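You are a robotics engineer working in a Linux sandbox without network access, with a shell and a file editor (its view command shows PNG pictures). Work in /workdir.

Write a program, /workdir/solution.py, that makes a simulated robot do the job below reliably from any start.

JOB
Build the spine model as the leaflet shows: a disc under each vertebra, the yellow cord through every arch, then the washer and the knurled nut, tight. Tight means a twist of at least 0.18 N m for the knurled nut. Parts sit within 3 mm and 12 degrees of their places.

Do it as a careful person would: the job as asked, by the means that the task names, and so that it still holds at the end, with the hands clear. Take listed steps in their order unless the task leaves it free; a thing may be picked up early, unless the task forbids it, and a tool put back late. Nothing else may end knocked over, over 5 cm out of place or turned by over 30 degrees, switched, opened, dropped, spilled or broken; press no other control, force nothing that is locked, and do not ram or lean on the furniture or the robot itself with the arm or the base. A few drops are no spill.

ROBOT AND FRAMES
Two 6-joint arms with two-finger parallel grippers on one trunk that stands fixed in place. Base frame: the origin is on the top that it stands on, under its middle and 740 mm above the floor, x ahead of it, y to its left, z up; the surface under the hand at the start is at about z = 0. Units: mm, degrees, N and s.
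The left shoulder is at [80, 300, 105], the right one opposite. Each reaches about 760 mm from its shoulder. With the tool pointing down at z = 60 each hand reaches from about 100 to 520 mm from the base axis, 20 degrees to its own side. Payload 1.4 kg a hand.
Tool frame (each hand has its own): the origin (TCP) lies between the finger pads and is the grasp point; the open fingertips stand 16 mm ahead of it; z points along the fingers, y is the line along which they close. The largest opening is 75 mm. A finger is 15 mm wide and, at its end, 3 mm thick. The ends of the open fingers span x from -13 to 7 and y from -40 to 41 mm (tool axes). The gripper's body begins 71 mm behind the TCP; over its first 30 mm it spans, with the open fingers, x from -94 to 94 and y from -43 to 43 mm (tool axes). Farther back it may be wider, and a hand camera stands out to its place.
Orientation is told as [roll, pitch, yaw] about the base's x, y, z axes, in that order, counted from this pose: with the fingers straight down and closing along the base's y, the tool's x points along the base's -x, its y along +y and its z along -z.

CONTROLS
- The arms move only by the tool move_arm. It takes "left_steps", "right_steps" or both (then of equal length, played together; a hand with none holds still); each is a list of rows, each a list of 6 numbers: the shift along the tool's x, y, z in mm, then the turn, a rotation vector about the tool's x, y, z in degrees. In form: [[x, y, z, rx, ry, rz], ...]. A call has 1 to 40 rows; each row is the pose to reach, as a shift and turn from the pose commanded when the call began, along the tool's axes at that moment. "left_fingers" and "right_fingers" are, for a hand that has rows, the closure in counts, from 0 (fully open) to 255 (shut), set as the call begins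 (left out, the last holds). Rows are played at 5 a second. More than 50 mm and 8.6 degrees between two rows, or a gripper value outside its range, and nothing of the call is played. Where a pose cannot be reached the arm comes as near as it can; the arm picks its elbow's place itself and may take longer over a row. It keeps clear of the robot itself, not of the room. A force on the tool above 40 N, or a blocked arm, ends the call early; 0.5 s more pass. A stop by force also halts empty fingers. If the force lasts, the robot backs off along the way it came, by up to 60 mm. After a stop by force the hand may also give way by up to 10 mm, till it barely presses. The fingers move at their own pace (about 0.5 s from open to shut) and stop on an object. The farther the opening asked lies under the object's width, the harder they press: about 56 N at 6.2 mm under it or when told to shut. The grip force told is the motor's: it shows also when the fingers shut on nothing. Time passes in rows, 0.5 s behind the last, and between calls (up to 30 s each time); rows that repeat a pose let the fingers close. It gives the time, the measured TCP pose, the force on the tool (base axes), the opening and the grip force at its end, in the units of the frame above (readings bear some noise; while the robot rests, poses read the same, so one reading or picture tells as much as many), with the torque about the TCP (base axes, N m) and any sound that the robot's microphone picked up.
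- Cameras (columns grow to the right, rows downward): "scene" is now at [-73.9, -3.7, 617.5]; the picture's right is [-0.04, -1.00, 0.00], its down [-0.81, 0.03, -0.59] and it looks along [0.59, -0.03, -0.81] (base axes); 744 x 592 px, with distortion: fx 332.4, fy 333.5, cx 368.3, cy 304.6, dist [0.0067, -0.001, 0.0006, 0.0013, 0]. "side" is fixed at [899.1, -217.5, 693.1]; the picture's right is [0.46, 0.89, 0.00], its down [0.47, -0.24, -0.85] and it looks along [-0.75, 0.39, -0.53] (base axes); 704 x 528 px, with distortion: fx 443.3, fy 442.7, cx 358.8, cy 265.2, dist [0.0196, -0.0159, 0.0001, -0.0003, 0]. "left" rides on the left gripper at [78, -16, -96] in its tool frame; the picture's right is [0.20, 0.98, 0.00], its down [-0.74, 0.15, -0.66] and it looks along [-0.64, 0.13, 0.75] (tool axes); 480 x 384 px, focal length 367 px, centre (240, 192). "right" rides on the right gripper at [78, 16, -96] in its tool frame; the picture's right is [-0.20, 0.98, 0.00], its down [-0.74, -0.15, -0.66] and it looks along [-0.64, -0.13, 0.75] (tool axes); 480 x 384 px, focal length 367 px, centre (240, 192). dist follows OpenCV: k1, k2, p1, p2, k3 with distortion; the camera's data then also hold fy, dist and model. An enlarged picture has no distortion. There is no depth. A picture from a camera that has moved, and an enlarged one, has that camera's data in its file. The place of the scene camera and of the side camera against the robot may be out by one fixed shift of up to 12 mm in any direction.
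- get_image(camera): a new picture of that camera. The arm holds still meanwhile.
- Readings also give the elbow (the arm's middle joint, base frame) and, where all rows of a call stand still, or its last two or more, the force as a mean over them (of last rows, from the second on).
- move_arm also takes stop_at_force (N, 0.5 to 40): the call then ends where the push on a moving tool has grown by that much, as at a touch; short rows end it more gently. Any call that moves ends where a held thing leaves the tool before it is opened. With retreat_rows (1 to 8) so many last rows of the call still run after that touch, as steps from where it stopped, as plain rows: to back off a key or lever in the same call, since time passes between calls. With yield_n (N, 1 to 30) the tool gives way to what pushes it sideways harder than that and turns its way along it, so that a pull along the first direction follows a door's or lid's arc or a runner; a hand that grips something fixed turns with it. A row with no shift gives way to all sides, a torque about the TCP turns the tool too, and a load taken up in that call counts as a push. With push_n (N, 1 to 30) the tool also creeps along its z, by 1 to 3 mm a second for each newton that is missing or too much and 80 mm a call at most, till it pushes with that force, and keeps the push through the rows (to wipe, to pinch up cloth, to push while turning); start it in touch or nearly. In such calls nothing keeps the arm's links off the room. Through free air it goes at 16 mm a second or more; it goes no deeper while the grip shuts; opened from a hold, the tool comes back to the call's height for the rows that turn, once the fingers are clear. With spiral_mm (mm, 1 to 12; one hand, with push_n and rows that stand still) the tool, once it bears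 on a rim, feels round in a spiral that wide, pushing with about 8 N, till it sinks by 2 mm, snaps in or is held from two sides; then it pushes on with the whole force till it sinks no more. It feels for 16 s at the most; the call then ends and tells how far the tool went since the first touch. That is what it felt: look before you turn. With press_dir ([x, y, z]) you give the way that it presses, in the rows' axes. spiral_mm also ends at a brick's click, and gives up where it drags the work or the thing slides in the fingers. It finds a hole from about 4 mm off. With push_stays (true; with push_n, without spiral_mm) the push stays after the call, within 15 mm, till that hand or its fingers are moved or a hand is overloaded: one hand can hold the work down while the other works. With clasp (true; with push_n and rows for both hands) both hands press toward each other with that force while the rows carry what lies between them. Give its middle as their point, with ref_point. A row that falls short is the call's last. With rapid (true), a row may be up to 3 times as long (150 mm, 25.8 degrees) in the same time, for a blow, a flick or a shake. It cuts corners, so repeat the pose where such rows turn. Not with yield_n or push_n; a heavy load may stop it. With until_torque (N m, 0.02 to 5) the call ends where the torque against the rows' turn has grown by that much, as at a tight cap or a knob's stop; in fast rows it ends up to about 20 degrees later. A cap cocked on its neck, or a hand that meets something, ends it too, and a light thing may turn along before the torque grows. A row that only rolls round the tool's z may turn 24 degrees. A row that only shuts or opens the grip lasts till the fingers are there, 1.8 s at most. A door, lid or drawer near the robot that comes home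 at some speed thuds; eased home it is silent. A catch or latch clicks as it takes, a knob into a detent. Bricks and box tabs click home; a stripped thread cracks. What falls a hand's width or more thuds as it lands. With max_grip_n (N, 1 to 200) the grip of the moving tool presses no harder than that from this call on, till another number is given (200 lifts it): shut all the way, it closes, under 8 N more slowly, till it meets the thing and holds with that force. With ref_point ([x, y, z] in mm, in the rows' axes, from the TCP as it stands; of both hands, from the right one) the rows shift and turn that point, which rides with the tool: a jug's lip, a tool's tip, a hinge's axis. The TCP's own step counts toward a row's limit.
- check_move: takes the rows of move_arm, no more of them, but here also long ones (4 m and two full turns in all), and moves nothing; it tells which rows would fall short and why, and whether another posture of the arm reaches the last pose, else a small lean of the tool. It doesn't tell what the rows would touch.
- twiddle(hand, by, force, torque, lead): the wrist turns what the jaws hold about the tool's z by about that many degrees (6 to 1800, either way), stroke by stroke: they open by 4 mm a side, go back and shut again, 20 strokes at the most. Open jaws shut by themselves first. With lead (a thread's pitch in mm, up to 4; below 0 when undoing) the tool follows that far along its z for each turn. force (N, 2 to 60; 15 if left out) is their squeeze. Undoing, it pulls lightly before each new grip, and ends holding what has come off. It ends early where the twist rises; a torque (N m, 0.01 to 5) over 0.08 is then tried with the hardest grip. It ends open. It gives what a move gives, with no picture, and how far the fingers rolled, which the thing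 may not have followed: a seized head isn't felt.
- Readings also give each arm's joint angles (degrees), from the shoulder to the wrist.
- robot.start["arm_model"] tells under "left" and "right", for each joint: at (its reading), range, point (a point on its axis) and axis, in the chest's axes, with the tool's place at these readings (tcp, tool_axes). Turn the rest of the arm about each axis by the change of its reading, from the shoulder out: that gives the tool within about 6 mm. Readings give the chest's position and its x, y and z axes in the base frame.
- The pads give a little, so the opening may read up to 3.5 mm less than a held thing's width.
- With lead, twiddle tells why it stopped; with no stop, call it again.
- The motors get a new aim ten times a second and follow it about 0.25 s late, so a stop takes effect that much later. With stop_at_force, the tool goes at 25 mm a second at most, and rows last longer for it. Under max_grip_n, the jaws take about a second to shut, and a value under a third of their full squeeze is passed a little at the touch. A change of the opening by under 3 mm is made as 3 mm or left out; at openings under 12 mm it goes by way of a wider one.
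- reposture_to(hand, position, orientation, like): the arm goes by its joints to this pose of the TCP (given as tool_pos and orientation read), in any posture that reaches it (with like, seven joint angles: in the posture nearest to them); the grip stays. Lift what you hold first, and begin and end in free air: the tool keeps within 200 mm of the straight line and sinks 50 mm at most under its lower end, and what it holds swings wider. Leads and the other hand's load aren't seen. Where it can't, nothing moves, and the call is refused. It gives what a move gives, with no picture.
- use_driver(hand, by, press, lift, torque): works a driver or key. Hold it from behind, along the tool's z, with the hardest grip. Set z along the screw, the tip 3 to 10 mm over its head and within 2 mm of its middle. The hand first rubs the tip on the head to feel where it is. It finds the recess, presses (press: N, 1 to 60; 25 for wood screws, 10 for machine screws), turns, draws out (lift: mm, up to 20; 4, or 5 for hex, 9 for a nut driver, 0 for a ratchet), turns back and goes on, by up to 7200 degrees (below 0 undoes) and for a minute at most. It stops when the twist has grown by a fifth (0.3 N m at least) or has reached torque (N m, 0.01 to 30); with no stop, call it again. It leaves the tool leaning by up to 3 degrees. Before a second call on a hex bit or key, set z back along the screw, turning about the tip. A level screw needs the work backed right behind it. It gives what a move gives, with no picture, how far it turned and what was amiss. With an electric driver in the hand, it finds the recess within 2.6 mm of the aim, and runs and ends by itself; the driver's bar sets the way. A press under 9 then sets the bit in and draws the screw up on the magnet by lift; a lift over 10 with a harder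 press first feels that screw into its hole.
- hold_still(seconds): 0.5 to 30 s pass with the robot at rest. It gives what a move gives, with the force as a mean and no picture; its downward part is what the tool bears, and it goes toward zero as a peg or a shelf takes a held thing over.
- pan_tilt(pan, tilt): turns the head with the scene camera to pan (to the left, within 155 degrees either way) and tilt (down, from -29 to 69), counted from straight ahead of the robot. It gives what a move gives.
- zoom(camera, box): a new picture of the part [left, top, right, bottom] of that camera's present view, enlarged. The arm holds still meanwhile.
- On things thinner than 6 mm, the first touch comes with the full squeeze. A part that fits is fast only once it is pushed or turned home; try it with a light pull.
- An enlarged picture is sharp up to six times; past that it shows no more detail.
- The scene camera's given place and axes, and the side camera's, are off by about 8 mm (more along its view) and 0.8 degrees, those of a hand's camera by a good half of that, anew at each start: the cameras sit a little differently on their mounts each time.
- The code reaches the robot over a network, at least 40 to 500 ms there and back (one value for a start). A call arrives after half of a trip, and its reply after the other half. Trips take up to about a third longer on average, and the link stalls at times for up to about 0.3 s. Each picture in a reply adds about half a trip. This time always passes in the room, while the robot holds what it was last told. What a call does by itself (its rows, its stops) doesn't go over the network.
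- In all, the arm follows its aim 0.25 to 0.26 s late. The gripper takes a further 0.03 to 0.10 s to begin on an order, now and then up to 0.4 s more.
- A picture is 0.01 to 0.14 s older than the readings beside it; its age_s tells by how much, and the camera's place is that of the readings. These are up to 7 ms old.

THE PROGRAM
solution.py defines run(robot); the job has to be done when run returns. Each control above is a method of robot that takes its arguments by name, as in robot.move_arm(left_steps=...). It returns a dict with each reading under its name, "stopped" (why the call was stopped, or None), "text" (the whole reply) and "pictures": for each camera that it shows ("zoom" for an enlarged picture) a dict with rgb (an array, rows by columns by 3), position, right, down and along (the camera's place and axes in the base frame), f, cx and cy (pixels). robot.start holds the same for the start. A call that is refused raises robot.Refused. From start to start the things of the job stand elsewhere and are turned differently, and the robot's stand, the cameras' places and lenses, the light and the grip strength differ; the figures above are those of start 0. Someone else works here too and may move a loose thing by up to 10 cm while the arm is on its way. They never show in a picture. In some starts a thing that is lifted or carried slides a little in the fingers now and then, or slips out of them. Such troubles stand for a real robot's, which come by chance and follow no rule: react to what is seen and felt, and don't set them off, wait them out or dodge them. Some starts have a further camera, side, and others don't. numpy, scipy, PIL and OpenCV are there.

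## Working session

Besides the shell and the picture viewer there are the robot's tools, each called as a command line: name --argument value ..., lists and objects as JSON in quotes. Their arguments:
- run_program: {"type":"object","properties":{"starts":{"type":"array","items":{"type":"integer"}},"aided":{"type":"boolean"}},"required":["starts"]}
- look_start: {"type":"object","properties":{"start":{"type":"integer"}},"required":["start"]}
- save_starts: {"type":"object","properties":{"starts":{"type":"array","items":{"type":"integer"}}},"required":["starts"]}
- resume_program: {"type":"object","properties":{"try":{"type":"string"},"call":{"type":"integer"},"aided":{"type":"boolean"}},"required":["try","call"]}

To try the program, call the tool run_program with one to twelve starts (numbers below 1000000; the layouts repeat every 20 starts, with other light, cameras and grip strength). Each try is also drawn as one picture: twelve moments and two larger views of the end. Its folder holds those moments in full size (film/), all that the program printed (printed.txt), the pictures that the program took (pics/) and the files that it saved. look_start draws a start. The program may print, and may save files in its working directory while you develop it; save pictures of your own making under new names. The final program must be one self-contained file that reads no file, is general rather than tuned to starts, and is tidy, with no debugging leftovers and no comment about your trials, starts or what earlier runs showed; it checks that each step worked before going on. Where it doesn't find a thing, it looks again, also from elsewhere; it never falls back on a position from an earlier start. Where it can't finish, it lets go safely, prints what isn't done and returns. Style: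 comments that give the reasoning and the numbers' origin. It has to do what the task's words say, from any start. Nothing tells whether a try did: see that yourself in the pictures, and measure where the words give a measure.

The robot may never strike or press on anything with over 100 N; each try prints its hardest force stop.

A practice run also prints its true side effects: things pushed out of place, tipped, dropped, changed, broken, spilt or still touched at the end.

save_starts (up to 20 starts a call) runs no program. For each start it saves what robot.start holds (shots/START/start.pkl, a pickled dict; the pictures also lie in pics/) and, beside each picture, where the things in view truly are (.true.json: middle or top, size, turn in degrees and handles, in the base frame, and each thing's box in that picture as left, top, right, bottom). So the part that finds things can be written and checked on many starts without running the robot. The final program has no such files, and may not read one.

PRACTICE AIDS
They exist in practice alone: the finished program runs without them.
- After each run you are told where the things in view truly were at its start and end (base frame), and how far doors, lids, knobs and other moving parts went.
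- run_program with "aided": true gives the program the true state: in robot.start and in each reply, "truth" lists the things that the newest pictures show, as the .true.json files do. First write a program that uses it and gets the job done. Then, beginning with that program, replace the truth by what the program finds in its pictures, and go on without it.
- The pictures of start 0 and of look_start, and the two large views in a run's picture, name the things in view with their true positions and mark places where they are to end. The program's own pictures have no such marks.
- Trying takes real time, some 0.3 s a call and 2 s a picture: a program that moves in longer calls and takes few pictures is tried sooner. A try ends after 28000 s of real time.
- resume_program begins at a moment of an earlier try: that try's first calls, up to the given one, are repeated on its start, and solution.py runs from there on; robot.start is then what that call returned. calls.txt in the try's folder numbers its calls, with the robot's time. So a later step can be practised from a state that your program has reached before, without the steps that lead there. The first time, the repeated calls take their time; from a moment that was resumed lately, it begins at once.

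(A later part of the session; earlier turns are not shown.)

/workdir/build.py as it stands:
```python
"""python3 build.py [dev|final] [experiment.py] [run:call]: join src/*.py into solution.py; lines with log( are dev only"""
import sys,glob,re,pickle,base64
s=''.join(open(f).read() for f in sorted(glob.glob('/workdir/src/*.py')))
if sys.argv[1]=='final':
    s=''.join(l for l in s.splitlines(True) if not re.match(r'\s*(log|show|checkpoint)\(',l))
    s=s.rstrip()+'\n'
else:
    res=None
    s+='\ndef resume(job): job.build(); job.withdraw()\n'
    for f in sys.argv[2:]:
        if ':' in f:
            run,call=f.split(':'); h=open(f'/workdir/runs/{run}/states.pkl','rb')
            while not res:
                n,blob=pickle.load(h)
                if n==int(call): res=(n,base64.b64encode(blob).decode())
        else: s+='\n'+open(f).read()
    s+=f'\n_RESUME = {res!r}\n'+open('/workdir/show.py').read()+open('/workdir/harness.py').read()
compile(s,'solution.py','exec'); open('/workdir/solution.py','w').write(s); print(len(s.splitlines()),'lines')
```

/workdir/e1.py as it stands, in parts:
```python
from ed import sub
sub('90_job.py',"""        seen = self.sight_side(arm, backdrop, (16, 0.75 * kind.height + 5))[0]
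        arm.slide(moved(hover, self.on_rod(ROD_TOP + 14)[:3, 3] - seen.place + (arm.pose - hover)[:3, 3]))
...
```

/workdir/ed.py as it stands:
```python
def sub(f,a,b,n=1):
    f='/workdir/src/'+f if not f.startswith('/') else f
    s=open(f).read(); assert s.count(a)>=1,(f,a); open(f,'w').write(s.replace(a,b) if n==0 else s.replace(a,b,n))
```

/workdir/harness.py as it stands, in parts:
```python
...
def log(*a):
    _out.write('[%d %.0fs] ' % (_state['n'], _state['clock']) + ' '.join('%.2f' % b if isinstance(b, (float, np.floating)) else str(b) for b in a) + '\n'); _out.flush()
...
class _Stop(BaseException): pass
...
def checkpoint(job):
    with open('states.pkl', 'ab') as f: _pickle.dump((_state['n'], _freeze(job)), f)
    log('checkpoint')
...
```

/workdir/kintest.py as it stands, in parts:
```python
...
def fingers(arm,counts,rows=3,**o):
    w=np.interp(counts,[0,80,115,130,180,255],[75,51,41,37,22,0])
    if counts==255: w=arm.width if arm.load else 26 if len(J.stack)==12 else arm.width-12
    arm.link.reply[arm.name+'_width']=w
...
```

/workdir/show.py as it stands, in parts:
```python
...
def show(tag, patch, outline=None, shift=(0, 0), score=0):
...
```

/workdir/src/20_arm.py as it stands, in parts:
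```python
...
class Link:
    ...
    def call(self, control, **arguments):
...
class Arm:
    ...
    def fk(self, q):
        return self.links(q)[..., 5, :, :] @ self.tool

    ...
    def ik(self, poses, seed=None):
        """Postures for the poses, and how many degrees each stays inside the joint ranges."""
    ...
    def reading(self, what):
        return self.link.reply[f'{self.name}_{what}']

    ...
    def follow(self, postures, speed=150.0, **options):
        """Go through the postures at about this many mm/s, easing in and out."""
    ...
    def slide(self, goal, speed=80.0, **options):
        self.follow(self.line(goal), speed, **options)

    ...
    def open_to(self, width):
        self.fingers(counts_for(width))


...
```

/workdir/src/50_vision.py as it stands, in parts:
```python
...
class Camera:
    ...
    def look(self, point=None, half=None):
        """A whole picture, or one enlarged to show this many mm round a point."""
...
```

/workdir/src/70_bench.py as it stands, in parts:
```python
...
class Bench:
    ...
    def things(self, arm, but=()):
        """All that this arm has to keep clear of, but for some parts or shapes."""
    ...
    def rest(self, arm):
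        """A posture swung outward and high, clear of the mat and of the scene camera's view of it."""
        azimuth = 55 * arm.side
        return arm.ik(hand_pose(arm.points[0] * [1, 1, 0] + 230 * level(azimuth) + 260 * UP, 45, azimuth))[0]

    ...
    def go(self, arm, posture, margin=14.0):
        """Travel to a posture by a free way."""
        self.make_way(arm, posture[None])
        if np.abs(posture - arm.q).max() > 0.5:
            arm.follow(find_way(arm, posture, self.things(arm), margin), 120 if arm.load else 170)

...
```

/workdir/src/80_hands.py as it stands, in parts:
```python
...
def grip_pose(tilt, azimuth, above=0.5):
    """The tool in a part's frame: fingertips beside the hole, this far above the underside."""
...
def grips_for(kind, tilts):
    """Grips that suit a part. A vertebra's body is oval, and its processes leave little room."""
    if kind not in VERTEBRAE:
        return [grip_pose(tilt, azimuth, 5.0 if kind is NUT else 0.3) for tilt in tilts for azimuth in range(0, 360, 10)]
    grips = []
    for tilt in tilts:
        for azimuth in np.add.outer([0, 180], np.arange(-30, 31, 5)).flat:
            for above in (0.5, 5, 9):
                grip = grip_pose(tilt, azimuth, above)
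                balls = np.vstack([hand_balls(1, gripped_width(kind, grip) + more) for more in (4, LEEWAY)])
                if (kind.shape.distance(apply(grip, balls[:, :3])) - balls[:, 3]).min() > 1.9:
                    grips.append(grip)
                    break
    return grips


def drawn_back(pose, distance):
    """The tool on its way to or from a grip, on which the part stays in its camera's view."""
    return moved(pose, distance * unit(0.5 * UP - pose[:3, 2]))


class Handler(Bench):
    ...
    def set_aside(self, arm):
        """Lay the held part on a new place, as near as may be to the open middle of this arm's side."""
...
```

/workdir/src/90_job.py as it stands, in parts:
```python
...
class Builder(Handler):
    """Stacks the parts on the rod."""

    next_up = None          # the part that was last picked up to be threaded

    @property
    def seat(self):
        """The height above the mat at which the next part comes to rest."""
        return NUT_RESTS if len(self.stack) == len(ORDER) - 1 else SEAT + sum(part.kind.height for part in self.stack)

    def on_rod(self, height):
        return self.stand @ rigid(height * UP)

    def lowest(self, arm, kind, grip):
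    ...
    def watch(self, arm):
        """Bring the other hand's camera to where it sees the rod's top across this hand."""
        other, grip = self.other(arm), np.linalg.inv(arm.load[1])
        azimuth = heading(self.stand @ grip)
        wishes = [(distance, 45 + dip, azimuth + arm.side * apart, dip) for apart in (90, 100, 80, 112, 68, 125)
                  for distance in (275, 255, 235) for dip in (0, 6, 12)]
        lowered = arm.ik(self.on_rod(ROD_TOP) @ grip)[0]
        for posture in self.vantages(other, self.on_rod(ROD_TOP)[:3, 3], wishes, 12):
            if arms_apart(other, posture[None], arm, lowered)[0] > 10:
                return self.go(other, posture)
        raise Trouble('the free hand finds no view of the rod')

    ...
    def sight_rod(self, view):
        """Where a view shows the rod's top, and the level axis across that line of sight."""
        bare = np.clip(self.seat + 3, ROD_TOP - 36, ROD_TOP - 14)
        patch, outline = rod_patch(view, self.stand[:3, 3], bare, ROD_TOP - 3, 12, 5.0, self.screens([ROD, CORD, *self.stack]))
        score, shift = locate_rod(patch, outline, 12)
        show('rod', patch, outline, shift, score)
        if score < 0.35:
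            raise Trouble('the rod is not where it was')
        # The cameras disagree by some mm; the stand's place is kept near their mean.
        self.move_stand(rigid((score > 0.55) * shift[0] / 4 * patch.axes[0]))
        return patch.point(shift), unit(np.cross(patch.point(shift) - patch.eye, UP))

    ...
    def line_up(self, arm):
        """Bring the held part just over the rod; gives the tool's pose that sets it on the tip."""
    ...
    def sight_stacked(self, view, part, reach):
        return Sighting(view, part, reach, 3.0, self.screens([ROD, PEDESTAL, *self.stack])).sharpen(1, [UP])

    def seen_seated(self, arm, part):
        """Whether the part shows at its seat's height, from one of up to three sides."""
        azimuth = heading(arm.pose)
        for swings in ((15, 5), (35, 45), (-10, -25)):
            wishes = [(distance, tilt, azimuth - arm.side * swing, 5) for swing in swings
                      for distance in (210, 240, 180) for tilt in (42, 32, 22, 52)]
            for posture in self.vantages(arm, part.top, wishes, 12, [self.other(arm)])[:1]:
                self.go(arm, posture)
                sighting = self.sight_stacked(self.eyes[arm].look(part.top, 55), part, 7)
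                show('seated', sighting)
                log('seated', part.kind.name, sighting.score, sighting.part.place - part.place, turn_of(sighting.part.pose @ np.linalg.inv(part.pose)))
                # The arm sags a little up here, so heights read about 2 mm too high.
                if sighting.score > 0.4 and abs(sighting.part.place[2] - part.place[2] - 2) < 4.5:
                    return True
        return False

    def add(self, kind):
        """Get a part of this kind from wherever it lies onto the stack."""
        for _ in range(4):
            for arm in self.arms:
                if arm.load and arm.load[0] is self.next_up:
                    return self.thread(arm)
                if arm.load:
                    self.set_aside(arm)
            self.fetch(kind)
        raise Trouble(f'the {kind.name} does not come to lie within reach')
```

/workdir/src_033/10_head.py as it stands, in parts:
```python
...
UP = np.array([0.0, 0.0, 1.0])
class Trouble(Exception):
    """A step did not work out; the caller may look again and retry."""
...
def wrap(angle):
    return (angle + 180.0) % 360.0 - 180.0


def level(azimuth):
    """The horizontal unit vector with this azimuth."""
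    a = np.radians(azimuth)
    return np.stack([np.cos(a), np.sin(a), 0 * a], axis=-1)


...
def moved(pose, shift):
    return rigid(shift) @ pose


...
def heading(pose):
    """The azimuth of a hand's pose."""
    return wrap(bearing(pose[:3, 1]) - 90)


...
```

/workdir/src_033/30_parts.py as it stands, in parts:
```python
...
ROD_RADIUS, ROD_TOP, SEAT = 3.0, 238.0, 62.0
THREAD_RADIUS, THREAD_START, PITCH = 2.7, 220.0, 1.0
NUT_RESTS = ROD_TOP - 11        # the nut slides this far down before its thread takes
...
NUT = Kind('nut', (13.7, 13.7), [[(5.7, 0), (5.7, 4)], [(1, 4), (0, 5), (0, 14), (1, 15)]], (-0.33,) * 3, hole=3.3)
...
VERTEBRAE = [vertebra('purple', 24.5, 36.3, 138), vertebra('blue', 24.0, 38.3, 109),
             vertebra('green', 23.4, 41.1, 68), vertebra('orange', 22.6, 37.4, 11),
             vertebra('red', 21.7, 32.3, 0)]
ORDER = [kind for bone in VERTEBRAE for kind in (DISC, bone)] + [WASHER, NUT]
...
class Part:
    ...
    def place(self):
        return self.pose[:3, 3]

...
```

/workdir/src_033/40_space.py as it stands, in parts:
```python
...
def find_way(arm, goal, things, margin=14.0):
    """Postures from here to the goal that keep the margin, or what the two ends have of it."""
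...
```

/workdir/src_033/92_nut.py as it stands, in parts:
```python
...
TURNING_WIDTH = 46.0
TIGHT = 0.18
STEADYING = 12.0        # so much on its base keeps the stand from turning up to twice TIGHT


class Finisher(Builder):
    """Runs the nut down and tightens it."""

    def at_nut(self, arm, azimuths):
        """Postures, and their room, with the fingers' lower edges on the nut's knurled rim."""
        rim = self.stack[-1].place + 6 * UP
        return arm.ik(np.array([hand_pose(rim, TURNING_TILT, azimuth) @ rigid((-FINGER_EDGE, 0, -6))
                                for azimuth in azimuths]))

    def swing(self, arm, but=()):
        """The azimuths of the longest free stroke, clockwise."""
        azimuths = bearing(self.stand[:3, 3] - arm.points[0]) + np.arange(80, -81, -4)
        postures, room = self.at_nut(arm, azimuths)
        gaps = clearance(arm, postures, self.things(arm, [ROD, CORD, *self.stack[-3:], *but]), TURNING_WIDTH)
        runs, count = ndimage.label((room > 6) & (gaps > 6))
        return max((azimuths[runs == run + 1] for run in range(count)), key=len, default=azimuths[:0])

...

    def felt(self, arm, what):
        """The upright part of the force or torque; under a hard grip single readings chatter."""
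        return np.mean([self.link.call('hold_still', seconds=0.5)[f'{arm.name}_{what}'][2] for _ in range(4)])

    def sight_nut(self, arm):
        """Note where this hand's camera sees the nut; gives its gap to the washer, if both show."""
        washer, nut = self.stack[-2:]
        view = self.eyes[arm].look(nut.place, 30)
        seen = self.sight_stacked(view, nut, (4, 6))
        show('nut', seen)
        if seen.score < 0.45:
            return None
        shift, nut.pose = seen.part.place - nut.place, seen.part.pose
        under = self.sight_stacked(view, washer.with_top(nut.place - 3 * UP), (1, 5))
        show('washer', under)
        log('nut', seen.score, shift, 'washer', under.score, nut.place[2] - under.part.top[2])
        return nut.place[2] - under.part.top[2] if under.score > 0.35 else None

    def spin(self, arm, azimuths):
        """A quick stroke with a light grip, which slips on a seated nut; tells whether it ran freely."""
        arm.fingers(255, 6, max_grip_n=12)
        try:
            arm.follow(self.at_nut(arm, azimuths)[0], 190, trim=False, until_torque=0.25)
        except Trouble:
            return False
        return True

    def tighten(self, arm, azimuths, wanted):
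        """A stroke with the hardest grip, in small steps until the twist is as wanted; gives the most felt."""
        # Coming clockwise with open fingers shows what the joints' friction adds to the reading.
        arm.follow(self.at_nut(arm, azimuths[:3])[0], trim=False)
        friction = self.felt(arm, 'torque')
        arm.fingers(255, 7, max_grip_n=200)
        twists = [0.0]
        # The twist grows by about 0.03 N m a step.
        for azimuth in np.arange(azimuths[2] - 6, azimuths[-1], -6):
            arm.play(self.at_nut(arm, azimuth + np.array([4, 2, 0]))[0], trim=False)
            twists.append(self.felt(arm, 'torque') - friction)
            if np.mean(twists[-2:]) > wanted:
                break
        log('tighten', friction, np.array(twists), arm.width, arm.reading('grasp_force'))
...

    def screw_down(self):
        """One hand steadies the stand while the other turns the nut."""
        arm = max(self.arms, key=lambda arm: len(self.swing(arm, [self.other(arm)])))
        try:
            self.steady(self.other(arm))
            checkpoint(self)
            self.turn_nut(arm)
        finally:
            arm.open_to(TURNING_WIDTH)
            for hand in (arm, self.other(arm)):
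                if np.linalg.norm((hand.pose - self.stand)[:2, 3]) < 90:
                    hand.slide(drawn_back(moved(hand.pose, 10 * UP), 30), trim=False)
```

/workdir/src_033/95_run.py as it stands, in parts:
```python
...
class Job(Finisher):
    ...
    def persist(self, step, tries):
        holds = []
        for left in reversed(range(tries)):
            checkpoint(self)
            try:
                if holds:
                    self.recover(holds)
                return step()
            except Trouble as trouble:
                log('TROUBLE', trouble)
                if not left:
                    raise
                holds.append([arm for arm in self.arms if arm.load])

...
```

```bash
cd /workdir && ./py '
C=[c for c in Replay("033_start24").calls if "refused" not in c[2]]
for n in range(543,553):
    c,kw,r=C[n]; print(n,c,round(r["clock"]-C[n-1][2]["clock"],2),{k:(len(v) if isinstance(v,list) else v) for k,v in kw.items()},r["right_joint angles"],r["right_width"])
'
```

```text
Traceback (most recent call last):
  File "<string>", line 5, in <module>
    c,kw,r=C[n]; print(n,c,round(r["clock"]-C[n-1][2]["clock"],2),{k:(len(v) if isinstance(v,list) else v) for k,v in kw.items()},r["right_joint angles"],r["right_width"])
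                                 ~^^^^^^^^^
KeyError: 'clock'
```

```bash
cd /workdir && ./py '
C=[c for c in Replay("033_start24").calls if "refused" not in c[2]]
for n in range(545,555):
    c,kw,r=C[n]; print(n,c,round(r["clock"]-C[n-1][2]["clock"],2),{k:(len(v) if isinstance(v,list) else v) for k,v in kw.items()},r["right_joint angles"],r["right_width"])
'
```

```text
545 move_arm 3.3 {'right_steps': 6, 'right_fingers': 255, 'max_grip_n': 12} [32.1, 13.1, 0.0, 77.4, 78.7, 20.2, -72.9] 25.6
546 move_arm 5.6 {'right_steps': 23, 'until_torque': 0.25} [76.8, 13.1, 0.0, 77.2, 79.0, 162.1, 84.8] 25.6
547 move_arm 1.3 {'right_steps': 3, 'right_fingers': 97} [77.0, 13.2, 0.0, 77.0, 80.0, 162.2, 85.9] 46.6
548 move_arm 5.2 {'right_steps': 23} [31.9, 11.8, 0.0, 78.5, 77.0, 20.5, -72.5] 46.6
549 move_arm 3.2 {'right_steps': 6, 'right_fingers': 255, 'max_grip_n': 12} [31.7, 12.0, 0.0, 78.2, 77.4, 20.3, -73.3] 25.9
550 move_arm 5.2 {'right_steps': 23, 'until_torque': 0.25} [76.9, 13.6, 0.0, 76.3, 80.4, 162.6, 85.7] 25.6
551 move_arm 1.3 {'right_steps': 3, 'right_fingers': 97} [76.9, 14.0, 0.0, 76.3, 81.0, 162.6, 86.3] 46.6
552 move_arm 5.4 {'right_steps': 24} [31.8, 12.5, 0.0, 78.5, 77.5, 20.4, -73.2] 46.6
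553 move_arm 3.2 {'right_steps': 6, 'right_fingers': 255, 'max_grip_n': 12} [31.8, 13.1, 0.0, 77.6, 78.7, 20.2, -73.7] 26.1
554 move_arm 5.2 {'right_steps': 23, 'until_torque': 0.25} [76.7, 14.0, 0.0, 76.2, 80.7, 162.3, 85.7] 25.7
```

```bash
cd /workdir && python3 - <<'E'
s=open('src/92_nut.py').read()
a=s.index("    def felt(self, arm, what):"); b=s.index("    def screw_down(self):")
new='''    def felt(self, arm, what):
        """The upright part of the force or torque; under a hard grip single readings chatter."""
        return np.mean([self.link.call('hold_still', seconds=0.5)[f'{arm.name}_{what}'][2] for _ in range(4)])

    def swing_to(self, arm, azimuth, speed=200, **options):
        now = azimuth + wrap(heading(arm.fk(arm.aim)) - azimuth)
        arm.follow(self.at_nut(arm, np.linspace(now, azimuth, 25))[0], speed, **options)

    def sight_nut(self, arm, azimuths):
        """Where the nut is, as this hand's camera sees it from the middle and the ends of its swing."""
        nut, places = self.stack[-1], []
        for azimuth in (azimuths[-1], azimuths.mean(), azimuths[0]):
            self.swing_to(arm, azimuth)
            seen = self.sight_stacked(self.eyes[arm].look(nut.place, 30), nut, (4, 8))
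            show('nut', seen)
            log('nut', azimuth, seen.score, seen.part.place - nut.place, seen.part.place)
            places += [seen.part.place] * int(seen.score > 0.4)
        if not places:
            raise Trouble('the nut is not to be seen on the rod')
        return np.r_[np.mean(places, axis=0)[:2], np.median(places, axis=0)[2]]

    def tighten(self, arm, azimuths, wanted, friction):
        """A stroke in ever smaller steps, until the twist is as wanted; gives the most that was felt."""
        azimuth, twists = azimuths[0], [0.0]
        while azimuth > azimuths[-1] and np.mean(twists[-2:]) <= wanted:
            # A seated nut's twist grows by 0.0055 N m a degree; a step makes up a third of what is missing.
            step = np.clip((wanted - max(self.twist, *twists[-2:])) / 0.0055 / 3, 5, 16)
            azimuth = max(azimuth - step, azimuths[-1])
            self.swing_to(arm, azimuth, 150, trim=False)
            twist = arm.reading('torque')[2] - friction
            twists.append(self.felt(arm, 'torque') - friction if max(twist, twists[-1]) > 0.07 else twist)
        log('tighten', friction, np.array(twists), arm.width, arm.reading('grasp_force'))
        return np.convolve(twists, [0.5, 0.5]).max()

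    def stroke(self, arm, azimuths, wanted):
        """Take the nut anew and turn it on."""
        to_go = NUT_TRAVEL / PITCH * 360 - self.turned
        self.swing_to(arm, azimuths[0])
        if to_go <= 0:
            # Coming clockwise with open fingers shows what the joints' friction adds to the reading.
            azimuths = azimuths[2:]
            self.swing_to(arm, azimuths[0])
            friction = self.felt(arm, 'torque')
        # While the nut should run freely the grip is light, so that it slips if the nut seats early.
        arm.fingers(255, 2, max_grip_n=12 if to_go > 0 else 200)
        if abs(arm.width - 2 * NUT.radius + 1.5) > 4:
            raise Trouble('the fingers did not close on the nut')
        if to_go > 0:
            self.swing_to(arm, azimuths[-1], trim=False)
        else:
            self.twist = self.tighten(arm, azimuths, wanted, friction)
        turn = wrap(azimuths[0] - heading(arm.pose))
        log('stroke', to_go, turn, arm.width, self.twist)
        arm.open_to(TURNING_WIDTH)
        self.turned += turn
        self.stack[-1].pose = moved(self.stack[-1].pose, -np.clip(to_go, 0, turn) / 360 * PITCH * UP)

    def turn_nut(self, arm):
        nut, azimuths = self.stack[-1], self.swing(arm)
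        log('swing', arm.name, azimuths[:1], azimuths[-1:])
        if len(azimuths) < 10:
            raise Trouble('there is no room to turn the nut')
        middle = arm.fk(self.at_nut(arm, [azimuths.mean()])[0][0])
        arm.open_to(TURNING_WIDTH)
        arm.follow(find_way(arm, arm.ik(drawn_back(middle, 40))[0], self.things(arm)))
        arm.slide(middle)
        nut.pose = moved(nut.pose, self.sight_nut(arm, azimuths) - nut.place)
        self.first_height = self.first_height or nut.place[2]
        # The twist is aimed half as high again as asked; a weaker grip that slips first settles for less.
        wanted, most = 1.5 * TIGHT, max(self.turned, NUT_TRAVEL / PITCH * 360) + 900
        self.twist = 0.0
        while self.twist <= wanted:
            if self.turned > most:
                raise Trouble('the nut does not get tight')
            self.stroke(arm, azimuths, wanted)
            if TIGHT * 2 / 3 < self.twist <= wanted:
                wanted = max(wanted - 0.02, 1.15 * TIGHT, self.twist)
        if self.first_height - self.sight_nut(arm, azimuths)[2] < NUT_TRAVEL / 2:
            raise Trouble('the nut binds above the washer')

'''
s=s[:a]+new+s[b:]
s=s.replace('''    """Runs the nut down and tightens it."""
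''','''    """Runs the nut down and tightens it."""

    turned, twist = 0.0, 0.0        # degrees that the nut has been turned, and the most twist in the last stroke
    first_height = None             # where it was seen before any turn
''')
s=s.replace("TIGHT = 0.18\n","TIGHT = 0.18\nNUT_TRAVEL = NUT_RESTS - SEAT - sum(kind.height for kind in ORDER[:-1])\n")
open('src/92_nut.py','w').write(s)
E
./py 'print(NUT_TRAVEL)'; cat kt; cat kintest.py
```

```text
6.0
#!/bin/bash
export OMP_NUM_THREADS=1 OPENBLAS_NUM_THREADS=1
timeout 560 python3 kintest.py 0 1 2 3 4 5 6 7 8 9 > /tmp/k0.txt 2>&1 &
timeout 560 python3 kintest.py 10 11 12 13 14 15 16 17 18 19 > /tmp/k1.txt 2>&1; wait
cat /tmp/k0.txt /tmp/k1.txt | sed -E 's/^\[0\] //; s/ vertebra//; s/^(stage [a-z]+ [a-z]).*/\1/; s/ stand \[.*//' | uniq | tr '\n' ';' | sed 's/==/\n/g'
"""planning only: python3 kintest.py 0 1 2 ..."""
import sys,time,dev
from dev import *
dev.quiet|={'lower','arrived','gripped','beside','stroke','tighten','fetch'}
def play(arm,path,trim=True,**o):
    if arm.room(np.array(path)).min()<0: print('  out of range',arm.name)
    arm.read=np.array(path[-1],float); arm.aim=arm.q; arm.command=arm.read
Arm.play=play
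def fingers(arm,counts,rows=3,**o):
    w=np.interp(counts,[0,80,115,130,180,255],[75,51,41,37,22,0])
    if counts==255: w=arm.width if arm.load else 26 if len(J.stack)==12 else arm.width-12
    arm.link.reply[arm.name+'_width']=w
Arm.fingers=fingers
Handler.look_at=lambda *a:None
Builder.sight_hole=lambda *a:np.zeros(3)
Builder.sight_side=lambda *a:None
Camera.look=lambda *a:None
class S:
    def __init__(s,part): s.part=part; s.score=1
Builder.sight_stacked=lambda s,v,p,r:S(p)
Finisher.sight_nut=lambda s,a:None
dev.quiet|={'steady','swing'}
dev.show=lambda *a:None
dev.quiet|={'seated','nut'}
def review(s):
    for arm in s.arms: s.go(arm,s.rest(arm))
Bench.review=review
cnt=[0]
def felt(s,arm,what):
    cnt[0]+=1; return cnt[0]*(10 if what=='force' else .05)
Finisher.felt=felt
MOUNTS=pickle.load(open('/workdir/mounts.pkl','rb'))
dev.quiet|={'mat'}
def make(n):
    J=Job(Fake(n)); v=View(J.scene,J.link.robot.start['pictures']['scene']); J.scene.mount[:],v.rgb=MOUNTS[n]
    J.scene.look=lambda *a:v
    J.find_surroundings(Plan([v]))
    t=next(t for t in truth(n) if t['name']=='spine stand')
    J.stand=rigid([*t['centre'][:2],MAT_TOP],(t['yaw']+90)*UP)@rigid((-BASE_BEHIND,0,0))
    J.loose=[Part(k,rigid(c-k.height/2*UP,yaw*UP)) for k,c,yaw,tilt in true_parts(n)]
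    for arm in J.arms: arm.play([J.rest(arm)])
    return J
if __name__=='__main__':
  for n in map(int,sys.argv[1:]):
    t=time.process_time(); J=make(n); print('== layout',n,'stand',J.stand[:2,3],'parts',len(J.loose))
    try: J.build(); J.withdraw()
    except Trouble as e: print('FAILED',e)
    print('cpu %.0f'%(time.process_time()-t),flush=True)
```

```bash
cd /workdir && python3 - <<'E'
from ed import sub
sub('92_nut.py','''            if TIGHT * 2 / 3 < self.twist <= wanted:
                wanted = max(wanted - 0.02, 1.15 * TIGHT, self.twist)
''','''            if self.twist > TIGHT * 2 / 3:
                wanted = max(wanted - 0.02, 1.15 * TIGHT)
''')
sub('80_hands.py','''        return [grip_pose(tilt, azimuth, 5.0 if kind is NUT else 0.3) for tilt in tilts for azimuth in range(0, 360, 10)]
''','''        # Leaning fingers that fall short squeeze a round part forward, so they reach 1 mm past its middle.
        return [moved(grip_pose(tilt, azimuth, 5.0 if kind is NUT else 0.3), tilt / 45 * level(azimuth))
                for tilt in tilts for azimuth in range(0, 360, 10)]
''')
sub('90_job.py','if score < 0.35:\n            raise Trouble(\'the rod','if score < 0.3:\n            raise Trouble(\'the rod')
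sub('90_job.py','''    next_up = None          # the part that was last picked up to be threaded
''','''    next_up = None          # the part that was last picked up to be threaded
    setbacks = 0            # how often the present step has gone wrong
''')
sub('90_job.py','''        wishes = [(distance, 45 + dip, azimuth + arm.side * apart, dip) for apart in (90, 100, 80, 112, 68, 125)
                  for distance in (275, 255, 235) for dip in (0, 6, 12)]
''','''        # After a setback it looks from elsewhere, which also changes the background.
        wishes = [(distance, 45 + dip, azimuth + arm.side * apart, dip)
                  for apart in np.roll((90, 100, 80, 112, 68, 125), -(self.setbacks % 4))
                  for distance in (275, 255, 235) for dip in (0, 6, 12)]
''')
sub('90_job.py','sighting.score > 0.4 and abs','sighting.score > (0.33 if part.kind in VERTEBRAE else 0.4) and abs')
sub('95_run.py','''        for left in reversed(range(tries)):
            checkpoint(self)
''','''        for self.setbacks in range(tries):
            checkpoint(self)
''')
sub('95_run.py','''                if not left:
''','''                if self.setbacks == tries - 1:
''')
sub('95_run.py','''        for arm in self.arms:
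            with suppress(Trouble):
                if arm.load:
                    self.set_aside(arm)
            with suppress(Trouble):
                self.go(arm, self.rest(arm))
''','''        for arm in sorted(self.arms, key=lambda arm: bool(arm.load)):
            for release in (self.set_aside, self.set_aside, self.let_go):
                with suppress(Trouble):
                    if arm.load:
                        release(arm)
            with suppress(Trouble):
                self.go(arm, self.rest(arm))
''')
sub('/workdir/kintest.py','Finisher.sight_nut=lambda s,a:None','''Finisher.sight_nut=lambda s,a,z:s.stack[-1].place
Finisher.tighten=lambda *a:.3''')
E
cat > x_stack.py <<'E'
MINUTES = 50
_thread = Builder.thread
def _t(self, arm):
    if arm.load[0].kind is NUT:
        self.line_up(arm); checkpoint(self); raise _Stop('nut lined up')
    return _thread(self, arm)
Builder.thread = _t
E
./kt
```

```text
 layout 0;stage purple r;stage orange l;cpu 14;
 layout 1;stage green l;stage orange l;cpu 11;
 layout 2;stage orange l;cpu 10;
 layout 3;stage orange l;cpu 10;
 layout 4;stage purple r;stage blue l;stage orange l;stage red l;cpu 18;
 layout 5;shift purple right 14.00;stage purple r;stage orange l;cpu 15;
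 layout 6;stage orange l;cpu 10;
 layout 7;stage orange l;cpu 11;
 layout 8;stage orange l;cpu 10;
 layout 9;stage orange l;shift disc left 7.00;cpu 11;
 layout 10;stage orange l;cpu 11;
 layout 11;stage green l;cpu 13;
 layout 12;stage orange l;cpu 10;
 layout 13;shift disc left 7.00;cpu 11;
 layout 14;stage orange l;cpu 10;
 layout 15;cpu 9;
 layout 16;stage orange l;stage disc r;cpu 11;
 layout 17;stage green l;stage orange l;cpu 13;
 layout 18;stage purple r;cpu 11;
 layout 19;stage orange l;cpu 10;
```

```bash
cd /workdir && python3 build.py dev x_stack.py && rm -rf src_034 && cp -r src src_034
```

```text
2228 lines
```

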